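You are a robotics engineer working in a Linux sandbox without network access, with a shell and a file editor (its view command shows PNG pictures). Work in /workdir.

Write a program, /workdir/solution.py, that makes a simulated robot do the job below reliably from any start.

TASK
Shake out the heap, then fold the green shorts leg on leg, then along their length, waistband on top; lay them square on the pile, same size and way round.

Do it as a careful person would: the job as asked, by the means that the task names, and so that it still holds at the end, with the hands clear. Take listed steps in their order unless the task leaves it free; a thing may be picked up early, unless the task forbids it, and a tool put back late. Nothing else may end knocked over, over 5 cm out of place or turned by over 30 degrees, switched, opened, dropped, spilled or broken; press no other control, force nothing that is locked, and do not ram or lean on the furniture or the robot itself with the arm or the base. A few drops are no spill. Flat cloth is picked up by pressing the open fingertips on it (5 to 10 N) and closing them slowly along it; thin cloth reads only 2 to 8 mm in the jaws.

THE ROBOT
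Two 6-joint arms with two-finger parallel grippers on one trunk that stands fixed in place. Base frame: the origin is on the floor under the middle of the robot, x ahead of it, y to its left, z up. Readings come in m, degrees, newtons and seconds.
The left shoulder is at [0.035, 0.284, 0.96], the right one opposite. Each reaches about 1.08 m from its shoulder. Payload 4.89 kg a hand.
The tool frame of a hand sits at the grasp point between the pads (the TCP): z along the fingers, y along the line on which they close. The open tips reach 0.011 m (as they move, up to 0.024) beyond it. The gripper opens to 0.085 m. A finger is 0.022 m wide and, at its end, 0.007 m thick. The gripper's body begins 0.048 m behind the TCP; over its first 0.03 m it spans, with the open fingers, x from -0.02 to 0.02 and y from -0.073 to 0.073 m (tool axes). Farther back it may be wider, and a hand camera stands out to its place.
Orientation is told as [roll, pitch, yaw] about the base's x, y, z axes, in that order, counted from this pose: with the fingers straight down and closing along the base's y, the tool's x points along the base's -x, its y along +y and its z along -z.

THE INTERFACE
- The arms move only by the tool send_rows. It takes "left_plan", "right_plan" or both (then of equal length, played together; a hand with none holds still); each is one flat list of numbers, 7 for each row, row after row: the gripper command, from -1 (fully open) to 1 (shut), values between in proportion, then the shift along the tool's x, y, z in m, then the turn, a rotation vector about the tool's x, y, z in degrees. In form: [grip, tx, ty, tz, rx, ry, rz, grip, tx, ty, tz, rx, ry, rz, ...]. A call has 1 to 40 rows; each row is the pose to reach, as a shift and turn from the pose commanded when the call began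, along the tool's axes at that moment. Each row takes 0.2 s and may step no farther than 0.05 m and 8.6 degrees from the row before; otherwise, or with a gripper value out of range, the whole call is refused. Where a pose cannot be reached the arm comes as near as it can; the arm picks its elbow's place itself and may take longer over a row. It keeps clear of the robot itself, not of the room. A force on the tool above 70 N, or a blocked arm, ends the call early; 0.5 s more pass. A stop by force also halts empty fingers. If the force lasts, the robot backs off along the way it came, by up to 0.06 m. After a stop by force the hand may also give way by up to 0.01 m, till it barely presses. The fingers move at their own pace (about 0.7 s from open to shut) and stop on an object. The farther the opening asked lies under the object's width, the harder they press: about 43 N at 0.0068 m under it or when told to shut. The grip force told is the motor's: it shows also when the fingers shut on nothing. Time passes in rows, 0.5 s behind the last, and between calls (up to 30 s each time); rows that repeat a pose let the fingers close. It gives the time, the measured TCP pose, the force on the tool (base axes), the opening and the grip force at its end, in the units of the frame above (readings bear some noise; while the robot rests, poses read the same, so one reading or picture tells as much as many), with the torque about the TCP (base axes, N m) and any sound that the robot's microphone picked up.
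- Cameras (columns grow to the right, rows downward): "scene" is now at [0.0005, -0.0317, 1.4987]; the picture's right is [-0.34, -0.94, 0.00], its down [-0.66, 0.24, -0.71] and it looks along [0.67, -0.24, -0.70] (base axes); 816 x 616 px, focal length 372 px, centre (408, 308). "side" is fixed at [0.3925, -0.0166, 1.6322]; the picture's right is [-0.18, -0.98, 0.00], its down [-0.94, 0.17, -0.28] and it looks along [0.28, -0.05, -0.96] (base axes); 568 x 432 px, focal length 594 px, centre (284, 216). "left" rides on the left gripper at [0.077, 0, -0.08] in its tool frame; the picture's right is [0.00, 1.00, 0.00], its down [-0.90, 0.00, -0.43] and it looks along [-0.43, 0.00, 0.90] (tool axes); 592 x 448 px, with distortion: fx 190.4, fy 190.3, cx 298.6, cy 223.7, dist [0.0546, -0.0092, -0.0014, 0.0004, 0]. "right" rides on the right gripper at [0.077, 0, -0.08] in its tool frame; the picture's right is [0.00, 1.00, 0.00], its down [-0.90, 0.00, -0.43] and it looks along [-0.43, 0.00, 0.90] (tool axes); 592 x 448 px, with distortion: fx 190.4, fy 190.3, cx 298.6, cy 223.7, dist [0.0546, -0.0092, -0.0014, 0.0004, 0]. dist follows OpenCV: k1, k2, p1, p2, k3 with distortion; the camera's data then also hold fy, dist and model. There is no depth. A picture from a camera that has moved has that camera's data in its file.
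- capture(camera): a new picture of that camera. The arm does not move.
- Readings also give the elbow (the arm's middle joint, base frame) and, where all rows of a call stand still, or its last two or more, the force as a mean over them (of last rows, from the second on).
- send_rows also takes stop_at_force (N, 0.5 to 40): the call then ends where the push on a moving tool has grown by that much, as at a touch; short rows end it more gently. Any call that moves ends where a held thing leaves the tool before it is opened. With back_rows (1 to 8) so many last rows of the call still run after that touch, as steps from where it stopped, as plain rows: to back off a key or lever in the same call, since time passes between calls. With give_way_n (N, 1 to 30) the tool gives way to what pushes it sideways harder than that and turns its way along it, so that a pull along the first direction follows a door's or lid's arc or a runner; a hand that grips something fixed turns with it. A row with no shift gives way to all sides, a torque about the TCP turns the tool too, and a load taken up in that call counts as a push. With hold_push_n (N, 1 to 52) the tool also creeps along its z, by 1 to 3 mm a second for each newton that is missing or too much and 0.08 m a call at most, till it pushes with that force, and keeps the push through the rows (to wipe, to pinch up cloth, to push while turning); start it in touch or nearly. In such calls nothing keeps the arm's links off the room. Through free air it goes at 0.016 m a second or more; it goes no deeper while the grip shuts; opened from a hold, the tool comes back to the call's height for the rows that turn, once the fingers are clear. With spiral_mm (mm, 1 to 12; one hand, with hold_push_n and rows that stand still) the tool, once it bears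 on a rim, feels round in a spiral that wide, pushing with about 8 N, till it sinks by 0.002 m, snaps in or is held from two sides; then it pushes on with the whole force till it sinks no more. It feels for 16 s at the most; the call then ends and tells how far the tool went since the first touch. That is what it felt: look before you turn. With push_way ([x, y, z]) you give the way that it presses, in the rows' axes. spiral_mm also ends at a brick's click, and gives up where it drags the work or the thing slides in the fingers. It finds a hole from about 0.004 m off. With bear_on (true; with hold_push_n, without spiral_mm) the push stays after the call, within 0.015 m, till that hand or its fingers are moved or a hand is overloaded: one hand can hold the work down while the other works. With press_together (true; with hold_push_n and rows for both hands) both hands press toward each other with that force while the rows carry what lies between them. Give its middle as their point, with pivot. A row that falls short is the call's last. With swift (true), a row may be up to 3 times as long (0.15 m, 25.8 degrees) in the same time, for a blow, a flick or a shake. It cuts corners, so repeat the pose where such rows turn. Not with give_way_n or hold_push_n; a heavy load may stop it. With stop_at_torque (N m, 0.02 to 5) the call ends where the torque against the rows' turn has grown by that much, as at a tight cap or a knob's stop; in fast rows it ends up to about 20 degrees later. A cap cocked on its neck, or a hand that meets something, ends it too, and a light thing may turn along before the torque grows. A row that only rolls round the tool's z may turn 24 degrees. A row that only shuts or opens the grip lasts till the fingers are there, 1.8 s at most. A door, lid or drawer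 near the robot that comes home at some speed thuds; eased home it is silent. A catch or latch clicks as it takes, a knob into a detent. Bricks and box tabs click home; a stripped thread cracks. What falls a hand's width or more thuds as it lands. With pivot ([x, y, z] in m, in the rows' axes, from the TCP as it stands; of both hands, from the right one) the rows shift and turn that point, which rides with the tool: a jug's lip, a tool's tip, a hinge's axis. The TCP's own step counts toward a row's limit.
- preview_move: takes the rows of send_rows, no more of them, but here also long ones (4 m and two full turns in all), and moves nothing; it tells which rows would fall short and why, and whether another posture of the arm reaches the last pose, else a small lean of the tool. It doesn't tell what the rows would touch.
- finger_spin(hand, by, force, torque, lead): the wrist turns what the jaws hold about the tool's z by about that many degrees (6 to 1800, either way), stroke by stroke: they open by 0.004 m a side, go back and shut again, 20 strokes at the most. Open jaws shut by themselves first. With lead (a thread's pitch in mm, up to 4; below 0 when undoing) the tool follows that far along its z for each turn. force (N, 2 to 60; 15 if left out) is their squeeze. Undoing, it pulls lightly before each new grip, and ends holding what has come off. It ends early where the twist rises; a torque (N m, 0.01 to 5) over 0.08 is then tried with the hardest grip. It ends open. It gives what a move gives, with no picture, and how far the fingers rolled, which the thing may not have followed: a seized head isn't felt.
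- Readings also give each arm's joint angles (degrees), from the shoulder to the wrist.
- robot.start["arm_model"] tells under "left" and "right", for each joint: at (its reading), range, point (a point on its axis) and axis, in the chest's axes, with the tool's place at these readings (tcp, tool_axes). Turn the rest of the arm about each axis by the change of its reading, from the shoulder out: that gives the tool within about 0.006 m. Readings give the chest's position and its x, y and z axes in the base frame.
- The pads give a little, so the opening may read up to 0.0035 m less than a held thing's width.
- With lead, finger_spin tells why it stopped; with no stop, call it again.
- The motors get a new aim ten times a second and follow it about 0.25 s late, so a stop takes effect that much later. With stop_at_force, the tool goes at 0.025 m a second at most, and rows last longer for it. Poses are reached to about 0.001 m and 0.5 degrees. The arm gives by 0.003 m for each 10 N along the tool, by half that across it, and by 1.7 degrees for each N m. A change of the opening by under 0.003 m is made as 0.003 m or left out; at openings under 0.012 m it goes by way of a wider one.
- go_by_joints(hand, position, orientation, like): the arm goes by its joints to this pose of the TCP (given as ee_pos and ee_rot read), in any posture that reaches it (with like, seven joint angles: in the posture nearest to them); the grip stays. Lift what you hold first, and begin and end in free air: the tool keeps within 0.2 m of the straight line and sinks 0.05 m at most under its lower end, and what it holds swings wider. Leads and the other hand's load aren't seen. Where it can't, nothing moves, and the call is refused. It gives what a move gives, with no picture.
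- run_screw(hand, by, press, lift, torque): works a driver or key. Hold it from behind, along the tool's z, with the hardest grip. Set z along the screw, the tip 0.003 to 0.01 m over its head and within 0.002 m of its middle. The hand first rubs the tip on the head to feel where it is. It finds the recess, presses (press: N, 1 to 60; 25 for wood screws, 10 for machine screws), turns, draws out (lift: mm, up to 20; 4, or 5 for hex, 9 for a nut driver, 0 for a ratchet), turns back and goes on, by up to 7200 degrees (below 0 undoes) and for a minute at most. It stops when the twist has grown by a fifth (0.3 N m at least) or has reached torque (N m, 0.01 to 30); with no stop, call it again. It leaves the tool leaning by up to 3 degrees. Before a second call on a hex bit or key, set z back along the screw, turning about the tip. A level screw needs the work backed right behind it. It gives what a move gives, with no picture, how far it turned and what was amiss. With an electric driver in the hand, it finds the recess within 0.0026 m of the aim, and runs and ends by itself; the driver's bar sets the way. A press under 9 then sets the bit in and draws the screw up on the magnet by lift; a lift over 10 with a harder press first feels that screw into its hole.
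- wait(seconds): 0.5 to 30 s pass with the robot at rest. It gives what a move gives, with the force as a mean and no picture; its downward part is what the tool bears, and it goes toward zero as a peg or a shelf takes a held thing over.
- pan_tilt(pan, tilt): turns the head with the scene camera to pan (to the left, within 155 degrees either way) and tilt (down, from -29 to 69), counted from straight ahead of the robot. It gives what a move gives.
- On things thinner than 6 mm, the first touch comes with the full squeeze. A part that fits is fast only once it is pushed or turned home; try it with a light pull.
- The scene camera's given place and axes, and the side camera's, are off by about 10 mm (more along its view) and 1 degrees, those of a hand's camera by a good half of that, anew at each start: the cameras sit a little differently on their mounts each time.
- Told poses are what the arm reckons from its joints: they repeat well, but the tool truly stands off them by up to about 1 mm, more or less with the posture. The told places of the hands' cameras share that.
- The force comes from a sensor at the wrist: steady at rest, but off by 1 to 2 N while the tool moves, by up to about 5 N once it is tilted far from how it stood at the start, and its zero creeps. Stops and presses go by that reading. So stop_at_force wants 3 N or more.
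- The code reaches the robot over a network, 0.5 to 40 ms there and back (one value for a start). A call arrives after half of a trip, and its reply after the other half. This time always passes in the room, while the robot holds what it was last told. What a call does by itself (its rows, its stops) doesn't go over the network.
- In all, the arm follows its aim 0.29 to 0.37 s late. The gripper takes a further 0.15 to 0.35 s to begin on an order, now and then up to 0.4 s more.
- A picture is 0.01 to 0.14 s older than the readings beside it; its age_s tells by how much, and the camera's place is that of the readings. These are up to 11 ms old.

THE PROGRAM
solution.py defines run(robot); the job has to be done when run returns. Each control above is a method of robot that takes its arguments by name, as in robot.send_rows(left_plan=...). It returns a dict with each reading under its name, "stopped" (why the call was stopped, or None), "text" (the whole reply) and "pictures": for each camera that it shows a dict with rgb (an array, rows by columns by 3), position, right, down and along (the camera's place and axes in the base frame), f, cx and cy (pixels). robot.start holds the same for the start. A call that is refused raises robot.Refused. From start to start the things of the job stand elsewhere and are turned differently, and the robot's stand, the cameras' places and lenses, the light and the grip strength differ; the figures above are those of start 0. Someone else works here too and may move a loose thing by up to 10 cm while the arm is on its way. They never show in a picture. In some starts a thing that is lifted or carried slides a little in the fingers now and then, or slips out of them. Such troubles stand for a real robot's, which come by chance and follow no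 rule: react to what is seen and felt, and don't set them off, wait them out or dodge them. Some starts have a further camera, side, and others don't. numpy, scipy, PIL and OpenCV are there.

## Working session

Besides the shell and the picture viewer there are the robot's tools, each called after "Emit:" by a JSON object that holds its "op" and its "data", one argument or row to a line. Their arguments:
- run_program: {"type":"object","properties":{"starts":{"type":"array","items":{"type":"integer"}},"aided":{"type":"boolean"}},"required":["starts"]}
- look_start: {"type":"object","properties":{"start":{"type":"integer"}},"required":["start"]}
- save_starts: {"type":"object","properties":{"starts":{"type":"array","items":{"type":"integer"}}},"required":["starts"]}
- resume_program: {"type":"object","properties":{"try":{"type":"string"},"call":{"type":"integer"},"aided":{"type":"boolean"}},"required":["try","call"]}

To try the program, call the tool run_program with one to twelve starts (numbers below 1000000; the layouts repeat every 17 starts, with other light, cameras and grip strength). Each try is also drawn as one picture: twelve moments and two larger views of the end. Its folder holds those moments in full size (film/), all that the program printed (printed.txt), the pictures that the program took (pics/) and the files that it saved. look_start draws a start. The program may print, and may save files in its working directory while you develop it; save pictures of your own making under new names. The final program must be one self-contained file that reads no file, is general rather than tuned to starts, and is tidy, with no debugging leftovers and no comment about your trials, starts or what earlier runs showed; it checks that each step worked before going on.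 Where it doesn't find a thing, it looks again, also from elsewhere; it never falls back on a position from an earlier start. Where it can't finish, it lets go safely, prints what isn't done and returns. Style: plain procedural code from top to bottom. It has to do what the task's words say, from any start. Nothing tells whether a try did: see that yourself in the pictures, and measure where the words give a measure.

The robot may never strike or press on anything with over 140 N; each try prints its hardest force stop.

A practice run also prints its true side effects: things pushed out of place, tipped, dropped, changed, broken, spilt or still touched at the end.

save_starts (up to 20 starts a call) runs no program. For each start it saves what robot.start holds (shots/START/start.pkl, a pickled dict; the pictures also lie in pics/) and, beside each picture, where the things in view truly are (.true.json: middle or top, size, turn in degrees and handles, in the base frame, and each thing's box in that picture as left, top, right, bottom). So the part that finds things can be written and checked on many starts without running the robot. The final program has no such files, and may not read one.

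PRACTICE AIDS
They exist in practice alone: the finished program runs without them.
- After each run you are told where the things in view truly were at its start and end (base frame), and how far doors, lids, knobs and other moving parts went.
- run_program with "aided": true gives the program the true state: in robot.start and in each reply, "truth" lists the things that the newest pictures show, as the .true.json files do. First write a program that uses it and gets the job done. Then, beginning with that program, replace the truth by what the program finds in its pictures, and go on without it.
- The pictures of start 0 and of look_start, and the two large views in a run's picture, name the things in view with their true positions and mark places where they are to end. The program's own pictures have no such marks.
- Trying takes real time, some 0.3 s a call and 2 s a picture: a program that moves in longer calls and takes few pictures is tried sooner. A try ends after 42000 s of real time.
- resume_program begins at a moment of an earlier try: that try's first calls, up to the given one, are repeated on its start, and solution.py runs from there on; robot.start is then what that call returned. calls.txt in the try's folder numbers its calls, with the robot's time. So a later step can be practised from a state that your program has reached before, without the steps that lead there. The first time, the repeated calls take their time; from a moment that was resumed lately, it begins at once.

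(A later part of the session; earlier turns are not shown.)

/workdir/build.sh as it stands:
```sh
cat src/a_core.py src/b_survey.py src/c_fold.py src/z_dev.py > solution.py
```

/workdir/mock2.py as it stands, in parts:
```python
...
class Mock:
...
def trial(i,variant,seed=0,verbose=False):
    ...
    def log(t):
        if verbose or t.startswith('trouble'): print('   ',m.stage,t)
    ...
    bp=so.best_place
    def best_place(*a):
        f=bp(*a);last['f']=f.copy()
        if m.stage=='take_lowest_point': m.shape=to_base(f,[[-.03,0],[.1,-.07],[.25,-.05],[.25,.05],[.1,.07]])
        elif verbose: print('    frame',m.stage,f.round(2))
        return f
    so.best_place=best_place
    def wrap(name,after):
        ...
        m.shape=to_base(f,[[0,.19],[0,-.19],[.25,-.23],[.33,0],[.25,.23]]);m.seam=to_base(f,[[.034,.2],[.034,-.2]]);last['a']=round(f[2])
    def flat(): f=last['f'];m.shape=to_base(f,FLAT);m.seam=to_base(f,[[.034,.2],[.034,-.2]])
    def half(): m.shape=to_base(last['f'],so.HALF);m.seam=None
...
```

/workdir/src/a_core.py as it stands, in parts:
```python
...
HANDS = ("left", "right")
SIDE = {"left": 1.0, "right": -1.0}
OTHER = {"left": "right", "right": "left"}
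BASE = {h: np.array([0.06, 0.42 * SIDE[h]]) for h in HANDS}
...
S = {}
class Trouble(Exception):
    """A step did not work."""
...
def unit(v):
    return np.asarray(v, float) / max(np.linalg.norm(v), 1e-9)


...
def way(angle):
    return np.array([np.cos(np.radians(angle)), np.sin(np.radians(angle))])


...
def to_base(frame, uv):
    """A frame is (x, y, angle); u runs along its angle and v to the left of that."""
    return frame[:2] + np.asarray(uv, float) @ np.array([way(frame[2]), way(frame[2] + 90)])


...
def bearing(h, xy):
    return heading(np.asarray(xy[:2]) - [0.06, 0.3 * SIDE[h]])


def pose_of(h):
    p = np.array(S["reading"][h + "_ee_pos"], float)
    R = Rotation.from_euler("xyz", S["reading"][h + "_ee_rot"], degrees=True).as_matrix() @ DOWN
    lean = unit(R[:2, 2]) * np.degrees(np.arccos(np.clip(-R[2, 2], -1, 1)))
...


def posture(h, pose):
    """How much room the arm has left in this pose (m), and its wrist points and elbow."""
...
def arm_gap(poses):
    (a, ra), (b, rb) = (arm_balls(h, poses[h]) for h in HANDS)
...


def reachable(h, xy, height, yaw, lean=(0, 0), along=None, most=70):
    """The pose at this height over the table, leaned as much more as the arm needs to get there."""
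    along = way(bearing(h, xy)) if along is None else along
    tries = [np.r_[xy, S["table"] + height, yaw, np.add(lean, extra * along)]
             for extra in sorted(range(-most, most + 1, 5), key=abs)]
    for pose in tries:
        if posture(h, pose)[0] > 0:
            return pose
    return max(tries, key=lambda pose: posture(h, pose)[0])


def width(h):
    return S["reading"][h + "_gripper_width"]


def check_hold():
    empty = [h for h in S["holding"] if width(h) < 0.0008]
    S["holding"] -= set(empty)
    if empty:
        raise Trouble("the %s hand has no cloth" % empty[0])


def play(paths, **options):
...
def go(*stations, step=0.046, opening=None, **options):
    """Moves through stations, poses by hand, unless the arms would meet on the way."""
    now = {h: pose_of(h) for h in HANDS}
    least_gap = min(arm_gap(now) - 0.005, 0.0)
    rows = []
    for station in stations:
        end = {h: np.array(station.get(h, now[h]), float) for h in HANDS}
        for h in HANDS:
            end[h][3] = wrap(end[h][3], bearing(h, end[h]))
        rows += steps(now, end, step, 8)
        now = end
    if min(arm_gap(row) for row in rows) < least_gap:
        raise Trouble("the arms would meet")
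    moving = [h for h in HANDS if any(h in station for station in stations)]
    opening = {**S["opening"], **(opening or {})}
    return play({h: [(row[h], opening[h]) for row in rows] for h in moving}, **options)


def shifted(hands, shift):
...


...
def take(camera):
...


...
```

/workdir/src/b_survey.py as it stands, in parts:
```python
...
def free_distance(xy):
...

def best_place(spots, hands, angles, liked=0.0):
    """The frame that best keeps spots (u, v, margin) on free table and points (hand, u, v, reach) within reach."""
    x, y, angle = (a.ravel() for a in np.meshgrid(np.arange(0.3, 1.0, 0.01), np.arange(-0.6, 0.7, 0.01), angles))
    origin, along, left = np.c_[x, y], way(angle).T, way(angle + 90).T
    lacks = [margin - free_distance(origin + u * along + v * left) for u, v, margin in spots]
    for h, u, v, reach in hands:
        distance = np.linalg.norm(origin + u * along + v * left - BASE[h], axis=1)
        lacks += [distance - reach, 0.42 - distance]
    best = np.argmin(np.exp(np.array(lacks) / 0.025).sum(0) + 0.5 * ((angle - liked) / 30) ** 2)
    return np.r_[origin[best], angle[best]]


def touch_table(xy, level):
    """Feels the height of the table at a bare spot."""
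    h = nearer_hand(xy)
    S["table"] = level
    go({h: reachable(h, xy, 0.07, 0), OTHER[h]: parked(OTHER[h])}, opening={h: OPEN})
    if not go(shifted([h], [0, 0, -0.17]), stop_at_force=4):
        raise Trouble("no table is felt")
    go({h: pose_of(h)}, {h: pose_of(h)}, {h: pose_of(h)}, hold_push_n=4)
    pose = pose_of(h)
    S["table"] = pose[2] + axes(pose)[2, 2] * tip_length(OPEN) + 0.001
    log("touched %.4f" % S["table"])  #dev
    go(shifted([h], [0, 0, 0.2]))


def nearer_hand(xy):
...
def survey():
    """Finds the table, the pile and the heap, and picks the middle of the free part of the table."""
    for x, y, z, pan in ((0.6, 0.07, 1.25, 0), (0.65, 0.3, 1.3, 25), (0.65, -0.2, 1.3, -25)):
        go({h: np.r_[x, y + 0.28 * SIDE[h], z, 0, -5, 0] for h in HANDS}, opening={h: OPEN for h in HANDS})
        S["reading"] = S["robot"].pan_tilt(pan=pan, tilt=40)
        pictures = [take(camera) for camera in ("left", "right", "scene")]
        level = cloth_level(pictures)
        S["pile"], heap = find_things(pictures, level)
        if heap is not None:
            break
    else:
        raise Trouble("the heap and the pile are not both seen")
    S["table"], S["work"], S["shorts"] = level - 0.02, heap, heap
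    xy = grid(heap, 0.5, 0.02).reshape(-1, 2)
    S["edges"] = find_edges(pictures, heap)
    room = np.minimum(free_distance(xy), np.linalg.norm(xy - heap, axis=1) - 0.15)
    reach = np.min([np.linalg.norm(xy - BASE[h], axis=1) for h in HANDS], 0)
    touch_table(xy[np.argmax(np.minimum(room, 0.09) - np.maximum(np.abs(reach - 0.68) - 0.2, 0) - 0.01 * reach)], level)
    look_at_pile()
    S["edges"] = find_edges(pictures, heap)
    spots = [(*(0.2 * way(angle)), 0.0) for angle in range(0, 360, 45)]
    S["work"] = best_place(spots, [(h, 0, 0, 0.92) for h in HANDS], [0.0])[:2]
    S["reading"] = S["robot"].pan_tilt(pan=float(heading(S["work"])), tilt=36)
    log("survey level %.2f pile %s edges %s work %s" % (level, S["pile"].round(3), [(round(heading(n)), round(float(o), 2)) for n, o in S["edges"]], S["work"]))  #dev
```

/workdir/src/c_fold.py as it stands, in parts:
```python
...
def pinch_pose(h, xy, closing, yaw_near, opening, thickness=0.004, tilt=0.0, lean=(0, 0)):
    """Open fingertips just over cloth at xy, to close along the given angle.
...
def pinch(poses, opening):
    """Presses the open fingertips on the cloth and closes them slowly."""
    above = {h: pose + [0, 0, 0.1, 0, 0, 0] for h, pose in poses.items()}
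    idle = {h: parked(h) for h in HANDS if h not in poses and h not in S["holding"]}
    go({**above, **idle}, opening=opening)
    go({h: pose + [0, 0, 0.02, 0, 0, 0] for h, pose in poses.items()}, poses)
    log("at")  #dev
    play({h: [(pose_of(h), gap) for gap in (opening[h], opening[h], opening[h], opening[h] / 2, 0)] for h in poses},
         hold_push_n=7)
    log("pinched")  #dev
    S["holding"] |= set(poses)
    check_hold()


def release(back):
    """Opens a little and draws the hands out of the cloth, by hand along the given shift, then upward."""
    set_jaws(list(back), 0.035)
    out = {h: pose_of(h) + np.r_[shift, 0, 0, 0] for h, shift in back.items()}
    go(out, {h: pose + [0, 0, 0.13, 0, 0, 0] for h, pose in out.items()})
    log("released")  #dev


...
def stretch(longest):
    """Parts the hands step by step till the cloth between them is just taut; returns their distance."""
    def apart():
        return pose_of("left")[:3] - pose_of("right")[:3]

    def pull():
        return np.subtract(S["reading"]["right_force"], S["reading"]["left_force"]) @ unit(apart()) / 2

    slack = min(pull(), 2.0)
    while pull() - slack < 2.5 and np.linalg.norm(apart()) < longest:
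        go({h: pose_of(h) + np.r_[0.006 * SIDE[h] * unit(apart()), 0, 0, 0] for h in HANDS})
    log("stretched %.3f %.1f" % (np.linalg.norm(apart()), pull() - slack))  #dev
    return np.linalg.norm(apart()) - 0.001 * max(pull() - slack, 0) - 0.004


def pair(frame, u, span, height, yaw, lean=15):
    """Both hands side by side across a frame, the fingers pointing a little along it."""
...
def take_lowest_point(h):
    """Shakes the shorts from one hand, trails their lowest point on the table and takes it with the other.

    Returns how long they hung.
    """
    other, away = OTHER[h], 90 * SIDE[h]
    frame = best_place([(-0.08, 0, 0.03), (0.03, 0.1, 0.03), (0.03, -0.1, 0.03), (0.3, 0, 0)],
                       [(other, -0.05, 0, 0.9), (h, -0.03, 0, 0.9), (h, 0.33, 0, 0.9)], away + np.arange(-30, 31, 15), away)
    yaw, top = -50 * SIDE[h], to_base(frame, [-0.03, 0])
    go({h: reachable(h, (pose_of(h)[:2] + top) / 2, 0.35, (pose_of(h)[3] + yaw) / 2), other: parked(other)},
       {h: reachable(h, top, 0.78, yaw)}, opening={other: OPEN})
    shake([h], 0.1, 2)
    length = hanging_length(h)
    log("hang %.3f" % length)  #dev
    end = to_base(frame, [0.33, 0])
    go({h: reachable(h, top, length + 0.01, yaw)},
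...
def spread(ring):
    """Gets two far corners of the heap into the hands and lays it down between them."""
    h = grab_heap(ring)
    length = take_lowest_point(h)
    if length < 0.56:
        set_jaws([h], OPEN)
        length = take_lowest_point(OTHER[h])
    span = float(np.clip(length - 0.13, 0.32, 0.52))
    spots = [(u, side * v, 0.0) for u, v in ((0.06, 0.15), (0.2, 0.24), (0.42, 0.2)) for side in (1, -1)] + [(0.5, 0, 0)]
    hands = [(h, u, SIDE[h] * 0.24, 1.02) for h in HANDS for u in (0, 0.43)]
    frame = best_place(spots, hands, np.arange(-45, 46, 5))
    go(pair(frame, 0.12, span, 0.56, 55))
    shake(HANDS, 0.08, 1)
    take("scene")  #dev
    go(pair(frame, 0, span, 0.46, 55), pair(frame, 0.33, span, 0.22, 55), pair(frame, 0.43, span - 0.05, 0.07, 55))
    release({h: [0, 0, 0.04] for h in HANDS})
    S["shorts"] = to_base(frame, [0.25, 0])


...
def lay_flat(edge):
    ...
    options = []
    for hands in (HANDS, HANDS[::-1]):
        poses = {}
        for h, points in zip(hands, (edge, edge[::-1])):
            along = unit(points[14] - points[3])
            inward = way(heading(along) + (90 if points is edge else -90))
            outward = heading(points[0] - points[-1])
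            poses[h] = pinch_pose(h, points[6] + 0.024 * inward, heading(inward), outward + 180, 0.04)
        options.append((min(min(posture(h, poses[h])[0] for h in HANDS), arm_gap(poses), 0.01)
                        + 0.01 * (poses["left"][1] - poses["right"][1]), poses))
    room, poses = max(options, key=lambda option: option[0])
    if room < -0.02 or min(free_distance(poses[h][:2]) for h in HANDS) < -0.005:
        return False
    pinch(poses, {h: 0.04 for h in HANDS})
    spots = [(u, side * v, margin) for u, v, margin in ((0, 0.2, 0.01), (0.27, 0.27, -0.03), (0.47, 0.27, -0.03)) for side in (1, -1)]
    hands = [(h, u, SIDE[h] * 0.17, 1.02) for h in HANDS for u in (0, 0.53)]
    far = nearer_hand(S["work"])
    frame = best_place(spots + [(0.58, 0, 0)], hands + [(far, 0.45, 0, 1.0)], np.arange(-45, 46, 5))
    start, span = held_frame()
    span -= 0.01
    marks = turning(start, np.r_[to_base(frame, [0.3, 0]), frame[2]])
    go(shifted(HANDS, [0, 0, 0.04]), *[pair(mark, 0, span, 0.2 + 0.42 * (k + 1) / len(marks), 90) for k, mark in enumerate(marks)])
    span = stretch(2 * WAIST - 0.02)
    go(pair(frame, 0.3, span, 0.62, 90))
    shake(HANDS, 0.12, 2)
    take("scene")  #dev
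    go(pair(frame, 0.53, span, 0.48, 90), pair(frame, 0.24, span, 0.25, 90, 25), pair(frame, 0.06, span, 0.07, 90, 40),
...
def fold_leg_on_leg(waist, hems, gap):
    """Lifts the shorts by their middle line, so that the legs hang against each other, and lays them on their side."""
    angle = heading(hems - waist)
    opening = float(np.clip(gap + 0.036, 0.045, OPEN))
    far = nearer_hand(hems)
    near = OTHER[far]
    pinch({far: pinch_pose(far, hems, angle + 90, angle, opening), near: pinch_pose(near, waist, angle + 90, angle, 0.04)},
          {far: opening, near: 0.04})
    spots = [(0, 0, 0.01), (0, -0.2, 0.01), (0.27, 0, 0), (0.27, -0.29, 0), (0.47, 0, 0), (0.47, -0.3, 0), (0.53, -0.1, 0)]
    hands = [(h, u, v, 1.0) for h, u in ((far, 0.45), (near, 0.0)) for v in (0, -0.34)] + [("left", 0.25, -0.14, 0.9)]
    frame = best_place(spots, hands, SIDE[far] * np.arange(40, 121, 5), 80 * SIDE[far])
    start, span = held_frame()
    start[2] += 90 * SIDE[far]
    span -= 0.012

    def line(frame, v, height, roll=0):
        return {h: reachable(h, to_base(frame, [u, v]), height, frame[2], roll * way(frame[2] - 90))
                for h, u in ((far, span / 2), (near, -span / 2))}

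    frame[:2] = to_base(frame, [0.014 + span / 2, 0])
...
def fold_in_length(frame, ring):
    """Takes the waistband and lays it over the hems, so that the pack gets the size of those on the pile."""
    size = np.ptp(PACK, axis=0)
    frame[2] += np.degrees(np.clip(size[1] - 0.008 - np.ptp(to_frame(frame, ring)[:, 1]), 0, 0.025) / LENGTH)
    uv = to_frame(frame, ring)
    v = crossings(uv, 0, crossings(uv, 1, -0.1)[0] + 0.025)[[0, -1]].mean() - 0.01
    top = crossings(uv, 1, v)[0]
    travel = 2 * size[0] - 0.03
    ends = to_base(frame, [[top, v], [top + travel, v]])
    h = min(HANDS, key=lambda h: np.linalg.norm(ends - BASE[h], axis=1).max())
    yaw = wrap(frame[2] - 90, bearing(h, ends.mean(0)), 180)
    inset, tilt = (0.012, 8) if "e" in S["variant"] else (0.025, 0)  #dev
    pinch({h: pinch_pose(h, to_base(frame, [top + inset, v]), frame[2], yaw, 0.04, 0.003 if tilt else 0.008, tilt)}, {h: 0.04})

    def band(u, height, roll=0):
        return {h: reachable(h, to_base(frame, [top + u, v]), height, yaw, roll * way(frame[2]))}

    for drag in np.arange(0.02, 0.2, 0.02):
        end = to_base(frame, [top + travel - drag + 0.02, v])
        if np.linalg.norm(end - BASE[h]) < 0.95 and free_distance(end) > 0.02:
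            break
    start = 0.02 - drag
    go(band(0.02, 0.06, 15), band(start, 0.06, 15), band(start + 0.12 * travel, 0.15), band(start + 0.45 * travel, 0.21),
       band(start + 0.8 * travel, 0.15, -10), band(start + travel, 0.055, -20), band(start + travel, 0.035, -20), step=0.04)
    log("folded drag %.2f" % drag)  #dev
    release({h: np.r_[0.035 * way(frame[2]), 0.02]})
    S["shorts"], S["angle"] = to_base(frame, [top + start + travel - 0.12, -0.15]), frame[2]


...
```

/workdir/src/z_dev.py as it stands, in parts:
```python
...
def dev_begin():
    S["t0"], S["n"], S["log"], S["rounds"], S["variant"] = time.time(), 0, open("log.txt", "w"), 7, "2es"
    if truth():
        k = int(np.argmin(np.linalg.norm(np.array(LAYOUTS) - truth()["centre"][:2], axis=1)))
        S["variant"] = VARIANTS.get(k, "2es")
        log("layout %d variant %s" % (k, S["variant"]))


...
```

View /workdir/tmp/a.png

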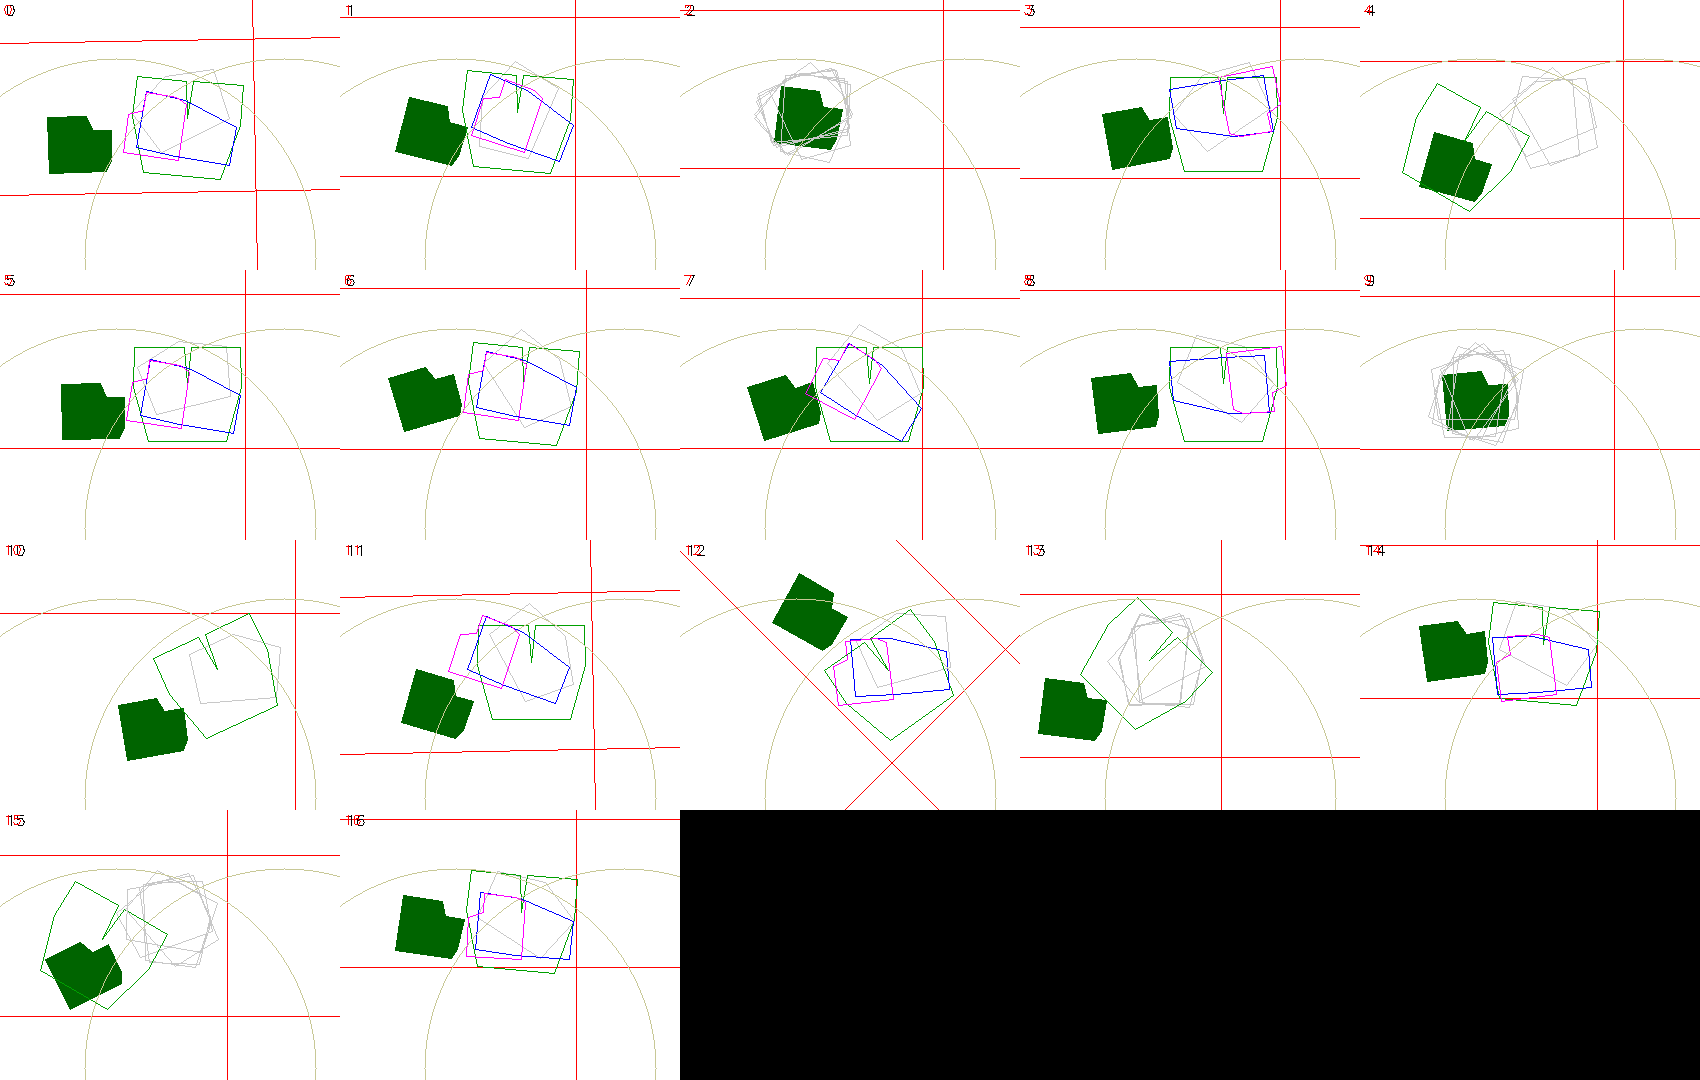

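```bash
cd /workdir && python - <<'EOF'
s=open('src/a_core.py').read()
a=s.index("def reachable(");b=s.index("def width(")
s=s[:a]+'''def reachable(h, xy, height, yaw, lean=(0, 0), along=None, most=70):
    """The pose at this height over the table, with the lean nearest to the wanted one that the arm can take."""
    along = way(bearing(h, xy)) if along is None else along
    leans = [share * np.array(lean) + extra * along for share in ((1, 0.5, 0) if np.any(lean) else (1,))
             for extra in range(-most, most + 1, 5)]
    tries = [np.r_[xy, S["table"] + height, yaw, tried] for tried in sorted(leans, key=lambda v: np.linalg.norm(v - lean))]
    for pose in tries:
        if posture(h, pose)[0] > 0:
            return pose
    return max(tries, key=lambda pose: posture(h, pose)[0])


def moved(h, pose, shift):
    return reachable(h, pose[:2] + shift[:2], pose[2] + shift[2] - S["table"], pose[3], pose[4:])


def ease(poses):
    """How much room is left (m) in the reach of the arms and between them."""
    return min(arm_gap(poses), *(posture(h, poses[h])[0] for h in HANDS))


'''+s[b:]
open('src/a_core.py','w').write(s)

s=open('src/b_survey.py').read()
a=s.index("def best_place(");b=s.index("def touch_table(")
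s=s[:a]+'''def best_place(spots, hands, angles, liked=0.0):
    """The frame that best keeps spots (u, v, margin) on free table and points (hand, u, v, reach) within reach.

    Returns it with its cost.
    """
    x, y, angle = (a.ravel() for a in np.meshgrid(np.arange(0.3, 1.0, 0.01), np.arange(-0.6, 0.7, 0.01), angles))
    origin, along, left = np.c_[x, y], way(angle).T, way(angle + 90).T
    spots = np.vstack([spots, np.mean(spots, 0) + [0, 0, 0.07]])
    lacks = [margin - free_distance(origin + u * along + v * left) for u, v, margin in spots]
    for h, u, v, reach in hands:
        distance = np.linalg.norm(origin + u * along + v * left - BASE[h], axis=1)
        lacks += [distance - reach, 0.42 - distance]
    cost = np.exp(np.array(lacks) / 0.025).sum(0) + 0.5 * ((angle - liked) / 30) ** 2
    best = np.argmin(cost)
    return np.r_[origin[best], angle[best]], cost[best]


'''+s[b:]
s=s.replace("for h in HANDS], [0.0])[:2]","for h in HANDS], [0.0])[0][:2]")
s=s.replace("    go(shifted([h], [0, 0, 0.2]))","    go({h: moved(h, pose, [0, 0, 0.2])})")
open('src/b_survey.py','w').write(s)

s=open('src/c_fold.py').read()
s=s.replace("go(out, {h: pose + [0, 0, 0.13, 0, 0, 0] for h, pose in out.items()})","go(out, {h: moved(h, pose, [0, 0, 0.13]) for h, pose in out.items()})")
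s=s.replace("out = {h: pose_of(h) + np.r_[shift, 0, 0, 0] for h, shift in back.items()}","out = {h: moved(h, pose_of(h), shift) for h, shift in back.items()}")
s=s.replace("above = {h: pose + [0, 0, 0.1, 0, 0, 0] for h, pose in poses.items()}","above = {h: moved(h, pose, [0, 0, 0.1]) for h, pose in poses.items()}")
s=s.replace("away + np.arange(-30, 31, 15), away)","away + np.arange(-30, 31, 15), away)[0]")
s=s.replace("    frame = best_place(spots, hands, np.arange(-45, 46, 5))\n    go(pair(frame, 0.12","    frame = best_place(spots, hands, np.arange(-45, 46, 5))[0]\n    go(pair(frame, 0.12")
s=s.replace("""        options.append((min(min(posture(h, poses[h])[0] for h in HANDS), arm_gap(poses), 0.01)
                        + 0.01 * (poses["left"][1] - poses["right"][1]), poses))""","""        options.append((min(ease(poses), 0.01) + 0.01 * (poses["left"][1] - poses["right"][1]), poses))""")
s=s.replace("""    far = nearer_hand(S["work"])
    frame = best_place(spots + [(0.58, 0, 0)], hands + [(far, 0.45, 0, 1.0)], np.arange(-45, 46, 5))
""","""    frame = min((best_place(spots + [(0.58, 0, 0)], hands + [(h, 0.45, 0, 1.0)], SIDE[h] * np.arange(-5, 46, 5)) for h in HANDS),
                key=lambda place: place[1])[0]
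""")
s=s.replace("""    far = nearer_hand(hems)
    near = OTHER[far]
    pinch({far: pinch_pose(far, hems, angle + 90, angle, opening), near: pinch_pose(near, waist, angle + 90, angle, 0.04)},
          {far: opening, near: 0.04})
""","""    options = {h: {h: pinch_pose(h, hems, angle + 90, angle, opening), OTHER[h]: pinch_pose(OTHER[h], waist, angle + 90, angle, 0.04)}
               for h in HANDS}
    far = max(HANDS, key=lambda h: min(ease(options[h]), 0) + 0.001 * np.clip((angle + 10) * SIDE[h], -30, 30))
    near = OTHER[far]
    pinch(options[far], {far: opening, near: 0.04})
""")
s=s.replace("80 * SIDE[far])\n","80 * SIDE[far])[0]\n")
s=s.replace("""        end = to_base(frame, [top + travel - drag + 0.02, v])
        if np.linalg.norm(end - BASE[h]) < 0.95 and free_distance(end) > 0.02:""","""        end = to_base(frame, [[top + travel - drag + 0.02, v + side] for side in (0, -0.1, 0.1)])
        if np.linalg.norm(end[0] - BASE[h]) < 0.95 and free_distance(end).min() > 0.025:""")
open('src/c_fold.py','w').write(s)
m=open('mock2.py').read()
m=m.replace("f=bp(*a);last['f']=f.copy()","f,c=bp(*a);last['f']=f.copy();last.setdefault('all',[]).append((c,f.copy()))").replace("        return f\n","        return f,c\n")
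m=m.replace("def flat(): f=last['f'];","def flat(): f=min(last['all'][-2:],key=lambda q:q[0])[1];")
open('mock2.py','w').write(m)
EOF
sh build.sh; python mock2.py 0,1,2,3,4,5,6,7,8,9,10,11,12,13,14,15,16 1es 0
```

```text
0 1es waist 27 t 133 calls 67 [10, 13, 29, 22, 19, 12, 17] half 82
1 1es waist 67 t 132 calls 68 [10, 13, 30, 23, 19, 12, 17] half 72
2 1es waist 29 t 134 calls 67 [10, 13, 30, 22, 20, 12, 17] half 87
       ('fold_leg_on_leg', 'left') (-0.023, [0.97, -0.05, 0.77, 5.2, 29.88, 2.72])
3 1es waist 34 t 135 calls 67 [10, 13, 29, 22, 20, 13, 17] half 77
4 1es waist -60 t 133 calls 68 [10, 13, 29, 23, 19, 13, 17] half 87
5 1es waist 13 t 134 calls 67 [10, 13, 30, 22, 19, 12, 17] half 82
6 1es waist -57 t 135 calls 68 [10, 13, 29, 22, 19, 12, 17] half 82
7 1es waist -49 t 129 calls 68 [10, 13, 29, 22, 18, 13, 17] half 62
8 1es waist -32 t 136 calls 68 [10, 13, 30, 22, 20, 13, 17] half 87
9 1es waist 81 t 207 calls 100 [11, 13, 29, 23, 20, 14, 18] half 97
10 1es waist 4 t 134 calls 68 [13, 13, 28, 22, 18, 13, 16] half 87
11 1es waist -61 t 133 calls 67 [10, 13, 29, 22, 19, 12, 17] half 77
12 1es waist 15 t 135 calls 68 [11, 14, 30, 22, 19, 12, 18] half 97
       ('stack', 'left') (-0.064, [1.17, 0.25, 1.09, -119.35, 69.9, -3.19])
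Not done: too many tries
13 1es waist 28 t 229 calls 113 [10, 13, 28, 22, 20] half -105
       ('fold_leg_on_leg', 'right') (-0.078, [0.84, 0.19, 0.78, -44.7, 21.32, -21.1])
14 1es waist -28 t 135 calls 67 [10, 14, 29, 22, 20, 13, 18] half 97
15 1es waist -9 t 198 calls 100 [10, 13, 28, 22, 18, 12, 17] half 57
16 1es waist -33 t 134 calls 67 [11, 14, 29, 22, 20, 12, 17] half 87
```

View /workdir/tmp/a.png

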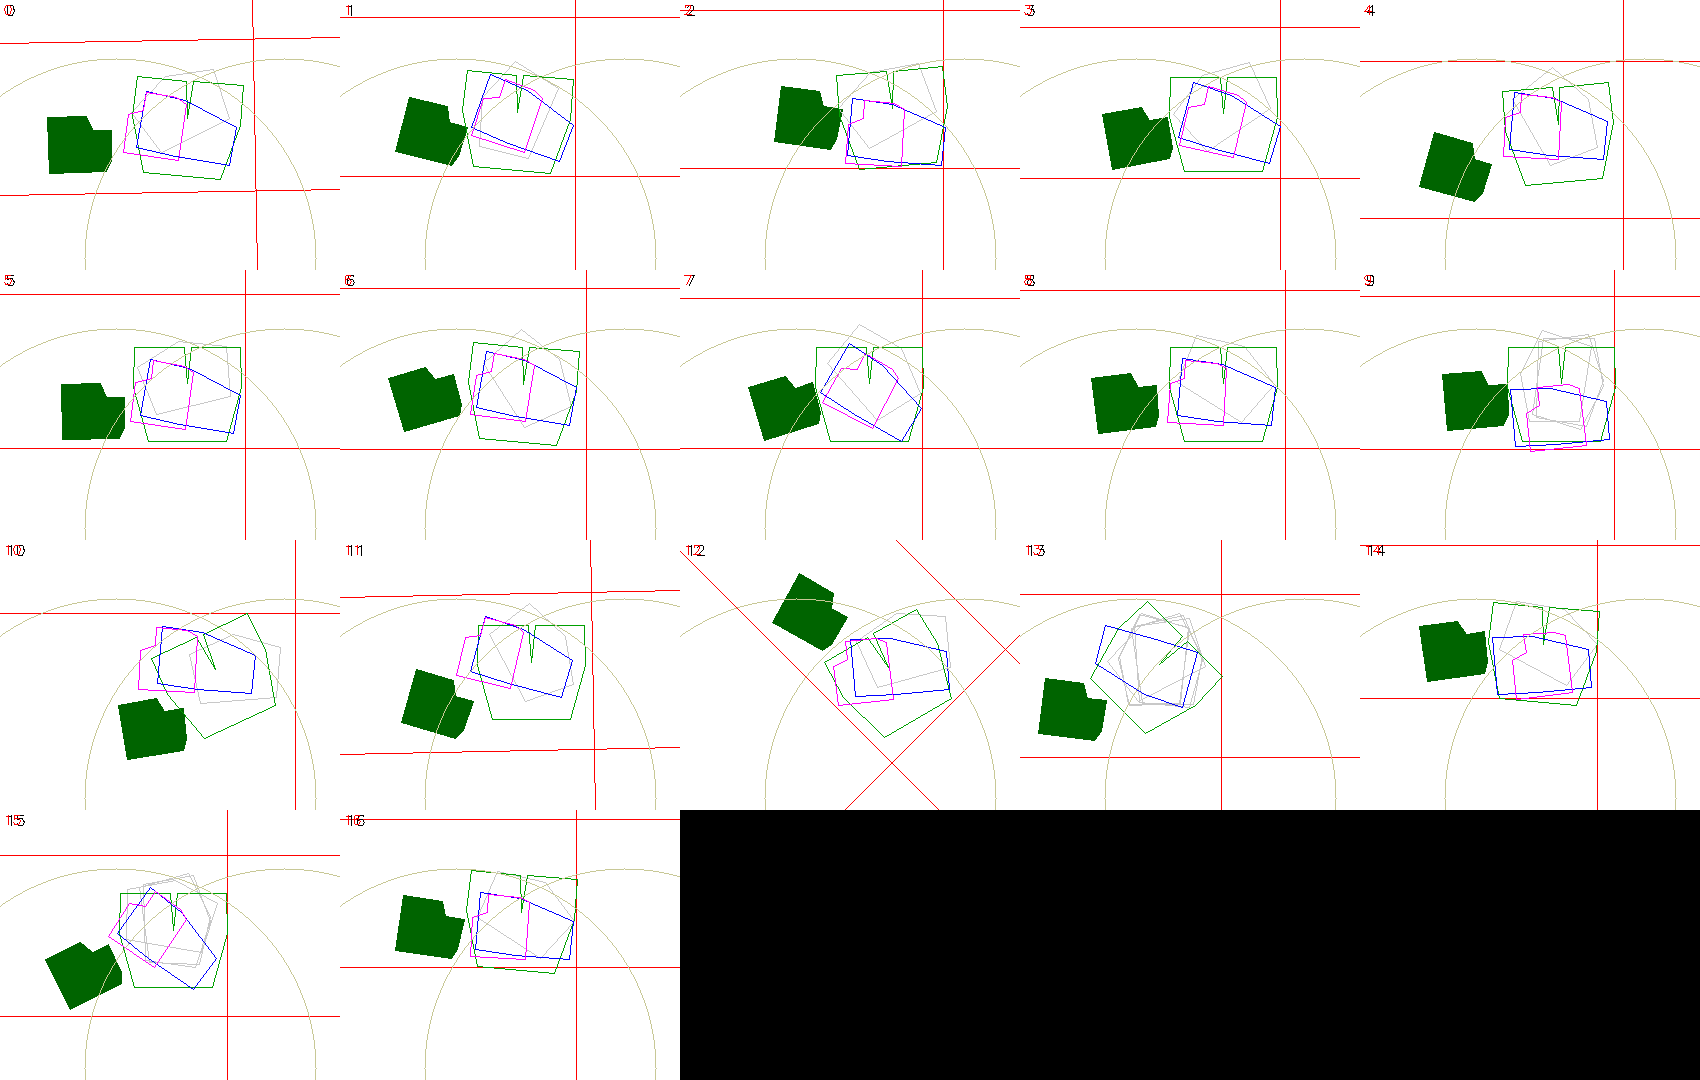

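```bash
cd /workdir && sed -i 's/hands + \[(h, 0.45, 0, 1.0)\]/hands + [(h, 0.33, 0, 0.88)]/' src/c_fold.py && sed -i 's/^VARIANTS = .*/VARIANTS = {0: "es", 1: "mp", 2: "ec", 3: "es", 4: "ms", 5: "mc", 7: "ep", 10: "mc", 12: "ep", 13: "es", 14: "ms", 16: "ec"}/; s/open("log.txt", "w"), 7/open("log.txt", "w"), 6/' src/z_dev.py && sh build.sh && python mock2.py 13 1es 0 v | tail -22; python mock2.py 2,10,12,14 mp,ec 1
```

```text
    spread released
    look see spread
    look edge 0.97 [0.547 0.41 ] [0.719 0.08 ]
    look close 0.99 [0.545 0.411] [0.719 0.076]
    lay_flat at
    lay_flat pinched
    frame lay_flat [ 0.45  0.29 -5.  ]
    frame lay_flat [  0.38   0.38 -25.  ]
    lay_flat stretched 0.371 0.0
    lay_flat shaken
    lay_flat laid flat
    lay_flat released
    look see flat
    look flat? error 0.0020 area 0.231
    look hem 0.475 gap [-0.014  0.019] waist [-0.209  0.206]
    fold_leg_on_leg at
    fold_leg_on_leg pinched
    frame fold_leg_on_leg [ 0.5   0.17 65.  ]
    fold_leg_on_leg trouble the arms would meet
    fold_leg_on_leg released
Not done: too many tries
13 1es waist 28 t 226 calls 110 [10, 13, 28, 22] half -5
2 mp waist 7 t 169 calls 83 [10, 13, 29, 22, 20, 13, 17] half 87
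       ('fold_leg_on_leg', 'left') (-0.023, [0.97, -0.05, 0.77, 5.2, 29.88, 2.72])
2 ec waist 7 t 169 calls 83 [10, 13, 29, 22, 20, 12, 17] half 87
       ('fold_leg_on_leg', 'left') (-0.023, [0.97, -0.05, 0.77, 5.2, 29.88, 2.72])
10 mp waist 23 t 133 calls 67 [13, 13, 28, 22, 18, 13, 16] half 87
10 ec waist 23 t 133 calls 67 [13, 13, 28, 22, 18, 13, 16] half 87
12 mp waist -11 t 135 calls 67 [11, 14, 30, 22, 18, 12, 18] half 97
       ('stack', 'left') (-0.064, [1.17, 0.25, 1.09, -119.35, 69.9, -3.19])
12 ec waist -11 t 135 calls 67 [11, 14, 30, 22, 18, 12, 18] half 97
       ('stack', 'left') (-0.064, [1.17, 0.25, 1.09, -119.35, 69.9, -3.19])
14 mp waist 51 t 137 calls 67 [10, 14, 29, 22, 20, 13, 18] half 97
14 ec waist 51 t 137 calls 67 [10, 14, 29, 22, 20, 13, 18] half 97
```

```bash
cd /workdir && python - <<'EOF'
s=open('src/a_core.py').read()
s=s.replace('''def width(h):''','''def apart(poses):
    """The same places for both hands, with the wrists leaned away from each other as far as needed."""
    tries = []
    for lean in range(0, 50, 10):
        tries.append({h: moved(h, pose - [0, 0, 0, 0, 0, lean * SIDE[h]], [0, 0, 0]) for h, pose in poses.items()})
        if arm_gap(tries[-1]) > 0.04:
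            break
    return max(tries, key=arm_gap)


def width(h):''')
s=s.replace('''        raise Trouble("the arms would meet")''','''        log("gaps %s %s" % (np.round([arm_gap(row) for row in rows], 2), min(rows, key=arm_gap)))  #dev
        raise Trouble("the arms would meet")''')
open('src/a_core.py','w').write(s)
s=open('src/c_fold.py').read()
s=s.replace('''        return {h: reachable(h, to_base(frame, [u, v]), height, frame[2], roll * way(frame[2] - 90))
                for h, u in ((far, span / 2), (near, -span / 2))}''','''        return apart({h: reachable(h, to_base(frame, [u, v]), height, frame[2], roll * way(frame[2] - 90))
                      for h, u in ((far, span / 2), (near, -span / 2))})''')
s=s.replace("def apart():\n        return pose_of","def line():\n        return pose_of").replace("unit(apart())","unit(line())").replace("norm(apart())","norm(line())")
open('src/c_fold.py','w').write(s)
EOF
sh build.sh;  python mock2.py 13 1es 0 v | tail -22
```

```text
    look edge 0.97 [0.547 0.41 ] [0.719 0.08 ]
    look close 0.99 [0.545 0.411] [0.719 0.076]
    lay_flat at
    lay_flat pinched
    frame lay_flat [ 0.45  0.29 -5.  ]
    frame lay_flat [  0.38   0.38 -25.  ]
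    lay_flat stretched 0.371 0.0
    lay_flat shaken
    lay_flat laid flat
    lay_flat released
    look see flat
    look flat? error 0.0020 area 0.231
    look hem 0.475 gap [-0.014  0.019] waist [-0.209  0.206]
    fold_leg_on_leg at
    fold_leg_on_leg pinched
    frame fold_leg_on_leg [ 0.5   0.17 65.  ]
    fold_leg_on_leg stretched 0.465 0.0
    fold_leg_on_leg shaken
    fold_leg_on_leg laid half
    fold_leg_on_leg released
Not done: too many tries
13 1es waist 28 t 227 calls 113 [10, 13, 28, 22, 19] half 65
```

Emit:
{"op": "run_program", "data": {
  "starts": [0,1,2,3,4,5,7,10,12,13,14,16],
  "aided": true
}}

```text
start 0: the program ran to its end; ended at 242 s after 115 calls; force stops 0; side effects: none; picture: runs/008_start0/film.png
truly, at the start (base frame, m): green hiking shorts middle [0.713, -0.07, 0.773], its own corners (two of the hem, then the upper outer ends) [[0.668, -0.052, 0.741], [0.653, -0.168, 0.741], [0.758, -0.201, 0.745], [0.809, -0.059, 0.743]], the middle of its top edge [0.721, -0.149, 0.741], 19% lying open
truly, at the end (base frame, m): green hiking shorts middle [0.69, 0.008, 0.751], its own corners (two of the hem, then the upper outer ends) [[0.82, 0.256, 0.742], [0.874, 0.032, 0.742], [0.675, -0.236, 0.76], [0.644, -0.158, 0.741]], the middle of its top edge [0.554, -0.161, 0.77], 54% lying open; folded green shorts middle [0.633, 0.561, 0.773], turned -87.0 degrees; pile board middle [0.636, 0.567, 0.744], turned -89.0 degrees; folded green shorts middle [0.625, 0.56, 0.757], turned -90.0 degrees
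Not done: too many tries

start 1: the program ran to its end; ended at 176 s after 80 calls; force stops 0; side effects: none; picture: runs/008_start1/film.png
truly, at the start (base frame, m): green hiking shorts middle [0.767, 0.003, 0.773], its own corners (two of the hem, then the upper outer ends) [[0.72, 0.015, 0.741], [0.721, -0.102, 0.741], [0.829, -0.121, 0.745], [0.861, 0.027, 0.743]], the middle of its top edge [0.785, -0.074, 0.741], 19% lying open; folded green shorts middle [0.671, 0.523, 0.773], turned -104.0 degrees; folded green shorts middle [0.671, 0.534, 0.757], turned -107.0 degrees; pile board middle [0.676, 0.528, 0.744], turned -105.0 degrees
truly, at the end (base frame, m): green hiking shorts middle [0.721, 0.118, 0.746], its own corners (two of the hem, then the upper outer ends) [[0.983, 0.356, 0.758], [0.922, -0.163, 0.755], [0.509, -0.034, 0.741], [0.516, 0.314, 0.744]], the middle of its top edge [0.49, 0.13, 0.742], 87% lying open; folded green shorts middle [0.662, 0.538, 0.773], turned -108.0 degrees; folded green shorts middle [0.665, 0.551, 0.757], turned -111.0 degrees; pile board middle [0.667, 0.542, 0.744], turned -109.0 degrees
Not done: too many tries

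start 2: the program ran to its end; ended at 309 s after 143 calls; force stops 0; side effects: none; picture: runs/008_start2/film.png
truly, at the start (base frame, m): green hiking shorts middle [0.792, -0.047, 0.773], its own corners (two of the hem, then the upper outer ends) [[0.751, -0.021, 0.741], [0.713, -0.132, 0.741], [0.809, -0.185, 0.745], [0.888, -0.057, 0.743]], the middle of its top edge [0.783, -0.127, 0.741], 19% lying open; folded green shorts middle [0.751, 0.352, 0.773], turned -97.0 degrees; folded green shorts middle [0.744, 0.359, 0.757], turned -99.0 degrees; pile board middle [0.755, 0.357, 0.744], turned -98.0 degrees
truly, at the end (base frame, m): green hiking shorts middle [0.9, -0.012, 0.757], its own corners (two of the hem, then the upper outer ends) [[0.972, 0.162, 0.746], [1.011, -0.271, 0.742], [0.827, -0.164, 0.745], [0.781, 0.184, 0.761]], the middle of its top edge [0.753, 0.005, 0.745], 43% lying open; folded green shorts middle [0.745, 0.355, 0.773], turned -98.0 degrees; folded green shorts middle [0.739, 0.362, 0.757], turned -100.0 degrees; pile board middle [0.749, 0.359, 0.744], turned -99.0 degrees
Not done: too many tries

start 3: the program ran to its end; ended at 269 s after 120 calls; force stops 0; side effects: none; picture: runs/008_start3/film.png
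truly, at the start (base frame, m): green hiking shorts middle [0.692, -0.054, 0.773], its own corners (two of the hem, then the upper outer ends) [[0.652, -0.026, 0.741], [0.611, -0.136, 0.741], [0.705, -0.192, 0.745], [0.788, -0.066, 0.743]], the middle of its top edge [0.681, -0.133, 0.741], 19% lying open; folded green shorts middle [0.663, 0.394, 0.773], turned -78.0 degrees; folded green shorts middle [0.657, 0.399, 0.757], turned -80.0 degrees; pile board middle [0.665, 0.4, 0.744], turned -79.0 degrees
truly, at the end (base frame, m): green hiking shorts middle [0.62, -0.008, 0.758], its own corners (two of the hem, then the upper outer ends) [[0.665, -0.257, 0.772], [0.787, 0.226, 0.77], [0.527, 0.0, 0.747], [0.719, -0.176, 0.776]], the middle of its top edge [0.545, -0.114, 0.766], 41% lying open; folded green shorts middle [0.663, 0.394, 0.773], turned -78.0 degrees; folded green shorts middle [0.657, 0.399, 0.757], turned -80.0 degrees; pile board middle [0.665, 0.4, 0.744], turned -79.0 degrees
Not done: too many tries

start 4: the program ran to its end; ended at 198 s after 94 calls; force stops 0; side effects: none; picture: runs/008_start4/film.png
truly, at the start (base frame, m): green hiking shorts middle [0.499, -0.086, 0.773], its own corners (two of the hem, then the upper outer ends) [[0.451, -0.086, 0.741], [0.48, -0.2, 0.741], [0.589, -0.192, 0.745], [0.585, -0.041, 0.743]], the middle of its top edge [0.536, -0.157, 0.741], 19% lying open
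truly, at the end (base frame, m): green hiking shorts middle [0.543, 0.506, 0.792], its own corners (two of the hem, then the upper outer ends) [[0.533, 0.579, 0.782], [0.758, 0.412, 0.747], [0.71, 0.491, 0.754], [0.491, 0.407, 0.785]], the middle of its top edge [0.59, 0.455, 0.813], 31% lying open; folded green shorts middle [0.5, 0.517, 0.773], turned -105.0 degrees; folded green shorts middle [0.501, 0.528, 0.757], turned -108.0 degrees; pile board middle [0.505, 0.521, 0.744], turned -106.0 degrees

start 5: the program ran to its end; ended at 327 s after 136 calls; force stops 0; side effects: none; picture: runs/008_start5/film.png
truly, at the start (base frame, m): green hiking shorts middle [0.671, -0.013, 0.773], its own corners (two of the hem, then the upper outer ends) [[0.623, -0.005, 0.741], [0.632, -0.122, 0.741], [0.741, -0.133, 0.745], [0.763, 0.016, 0.743]], the middle of its top edge [0.694, -0.089, 0.741], 19% lying open; folded green shorts middle [0.648, 0.513, 0.773], turned -87.0 degrees; folded green shorts middle [0.64, 0.512, 0.757], turned -89.0 degrees; pile board middle [0.651, 0.518, 0.744], turned -88.0 degrees
truly, at the end (base frame, m): green hiking shorts middle [0.919, 0.128, 0.754], its own corners (two of the hem, then the upper outer ends) [[0.959, -0.224, 0.741], [0.935, 0.311, 0.751], [0.95, 0.376, 0.757], [0.74, 0.104, 0.745]], the middle of its top edge [0.85, 0.246, 0.742], 44% lying open
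Not done: too many tries

start 7: the program ran to its end; ended at 304 s after 138 calls; force stops 0; side effects: none; picture: runs/008_start7/film.png
truly, at the start (base frame, m): green hiking shorts middle [0.694, 0.039, 0.773], its own corners (two of the hem, then the upper outer ends) [[0.646, 0.038, 0.741], [0.679, -0.075, 0.741], [0.788, -0.062, 0.745], [0.778, 0.088, 0.743]], the middle of its top edge [0.733, -0.03, 0.741], 19% lying open; folded green shorts middle [0.672, 0.459, 0.773], turned -71.0 degrees; folded green shorts middle [0.66, 0.469, 0.757], turned -74.0 degrees; pile board middle [0.674, 0.466, 0.744], turned -72.0 degrees
truly, at the end (base frame, m): green hiking shorts middle [0.631, 0.094, 0.755], its own corners (two of the hem, then the upper outer ends) [[0.62, 0.14, 0.742], [0.822, 0.251, 0.749], [0.477, 0.112, 0.741], [0.525, 0.077, 0.76]], the middle of its top edge [0.488, -0.055, 0.745], 39% lying open; folded green shorts middle [0.672, 0.459, 0.773], turned -71.0 degrees; pile board middle [0.674, 0.466, 0.744], turned -72.0 degrees; folded green shorts middle [0.66, 0.469, 0.757], turned -74.0 degrees
Not done: too many tries

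start 10: the program ran to its end; ended at 303 s after 151 calls; force stops 2, the hardest at 70 N; side effects: none; picture: runs/008_start10/film.png
truly, at the start (base frame, m): green hiking shorts middle [0.449, -0.303, 0.773], its own corners (two of the hem, then the upper outer ends) [[0.41, -0.275, 0.741], [0.367, -0.385, 0.741], [0.461, -0.442, 0.745], [0.545, -0.316, 0.743]], the middle of its top edge [0.438, -0.382, 0.741], 19% lying open; folded green shorts middle [0.414, 0.241, 0.773], turned -78.0 degrees; pile board middle [0.416, 0.247, 0.744], turned -79.0 degrees; folded green shorts middle [0.409, 0.246, 0.757], turned -81.0 degrees
truly, at the end (base frame, m): green hiking shorts middle [0.581, -0.235, 0.764], its own corners (two of the hem, then the upper outer ends) [[0.616, -0.138, 0.765], [0.73, -0.198, 0.741], [0.523, -0.098, 0.741], [0.52, -0.364, 0.756]], the middle of its top edge [0.543, -0.233, 0.777], 20% lying open; folded green shorts middle [0.414, 0.241, 0.773], turned -78.0 degrees; folded green shorts middle [0.409, 0.246, 0.757], turned -81.0 degrees; pile board middle [0.416, 0.247, 0.744], turned -79.0 degrees
Not done: too many tries

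start 12: the program ran to its end; ended at 283 s after 122 calls; force stops 0; side effects: none; picture: runs/008_start12/film.png
truly, at the start (base frame, m): green hiking shorts middle [0.569, -0.062, 0.773], its own corners (two of the hem, then the upper outer ends) [[0.544, -0.021, 0.741], [0.462, -0.105, 0.741], [0.526, -0.194, 0.745], [0.652, -0.111, 0.743]], the middle of its top edge [0.528, -0.13, 0.741], 18% lying open
truly, at the end (base frame, m): green hiking shorts middle [0.65, -0.086, 0.748], its own corners (two of the hem, then the upper outer ends) [[0.959, -0.175, 0.744], [0.762, 0.221, 0.759], [0.426, -0.096, 0.766], [0.547, -0.289, 0.741]], the middle of its top edge [0.41, -0.151, 0.741], 80% lying open
Not done: too many tries

start 13: the program ran to its end; ended at 263 s after 130 calls; force stops 0; side effects: none; picture: runs/008_start13/film.png
truly, at the start (base frame, m): green hiking shorts middle [0.573, 0.204, 0.773], its own corners (two of the hem, then the upper outer ends) [[0.525, 0.194, 0.741], [0.578, 0.089, 0.741], [0.684, 0.121, 0.745], [0.646, 0.267, 0.743]], the middle of its top edge [0.624, 0.143, 0.741], 19% lying open; folded green shorts middle [0.489, 0.74, 0.773], turned -98.0 degrees; folded green shorts middle [0.483, 0.748, 0.757], turned -101.0 degrees; pile board middle [0.493, 0.744, 0.744], turned -99.0 degrees
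truly, at the end (base frame, m): green hiking shorts middle [0.525, 0.352, 0.761], its own corners (two of the hem, then the upper outer ends) [[0.446, 0.496, 0.755], [0.569, 0.441, 0.752], [0.559, 0.383, 0.749], [0.445, 0.08, 0.752]], the middle of its top edge [0.471, 0.25, 0.742], 30% lying open; folded green shorts middle [0.489, 0.74, 0.773], turned -98.0 degrees; pile board middle [0.493, 0.744, 0.744], turned -99.0 degrees; folded green shorts middle [0.483, 0.748, 0.757], turned -101.0 degrees
Not done: too many tries

start 14: the program ran to its end; ended at 325 s after 157 calls; force stops 0; side effects: none; picture: runs/008_start14/film.png
truly, at the start (base frame, m): green hiking shorts middle [0.802, 0.126, 0.773], its own corners (two of the hem, then the upper outer ends) [[0.757, 0.144, 0.741], [0.743, 0.027, 0.741], [0.849, -0.004, 0.745], [0.898, 0.138, 0.743]], the middle of its top edge [0.811, 0.047, 0.741], 19% lying open; folded green shorts middle [0.793, 0.517, 0.773], turned -81.0 degrees; folded green shorts middle [0.787, 0.52, 0.757], turned -84.0 degrees; pile board middle [0.796, 0.523, 0.744], turned -82.0 degrees
truly, at the end (base frame, m): green hiking shorts middle [0.832, 0.073, 0.747], its own corners (two of the hem, then the upper outer ends) [[1.048, 0.318, 0.741], [0.967, -0.23, 0.745], [0.605, -0.105, 0.748], [0.628, 0.233, 0.769]], the middle of its top edge [0.609, 0.086, 0.745], 75% lying open; folded green shorts middle [0.793, 0.517, 0.773], turned -81.0 degrees; pile board middle [0.796, 0.523, 0.744], turned -82.0 degrees; folded green shorts middle [0.787, 0.52, 0.757], turned -84.0 degrees
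Not done: too many tries

start 16: the program ran to its end; ended at 271 s after 119 calls; force stops 0; side effects: none; picture: runs/008_start16/film.png
truly, at the start (base frame, m): green hiking shorts middle [0.781, 0.09, 0.773], its own corners (two of the hem, then the upper outer ends) [[0.741, 0.118, 0.741], [0.699, 0.008, 0.741], [0.793, -0.049, 0.745], [0.877, 0.077, 0.743]], the middle of its top edge [0.77, 0.011, 0.741], 19% lying open; folded green shorts middle [0.754, 0.522, 0.773], turned -98.0 degrees; folded green shorts middle [0.749, 0.53, 0.757], turned -100.0 degrees; pile board middle [0.759, 0.526, 0.744], turned -99.0 degrees
truly, at the end (base frame, m): green hiking shorts middle [0.773, 0.066, 0.742], its own corners (two of the hem, then the upper outer ends) [[1.025, 0.301, 0.773], [0.963, -0.187, 0.656], [0.539, -0.101, 0.744], [0.574, 0.265, 0.746]], the middle of its top edge [0.542, 0.09, 0.743], 88% lying open; folded green shorts middle [0.754, 0.522, 0.773], turned -98.0 degrees; pile board middle [0.759, 0.526, 0.744], turned -99.0 degrees; folded green shorts middle [0.749, 0.53, 0.757], turned -100.0 degrees
Not done: too many tries
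```

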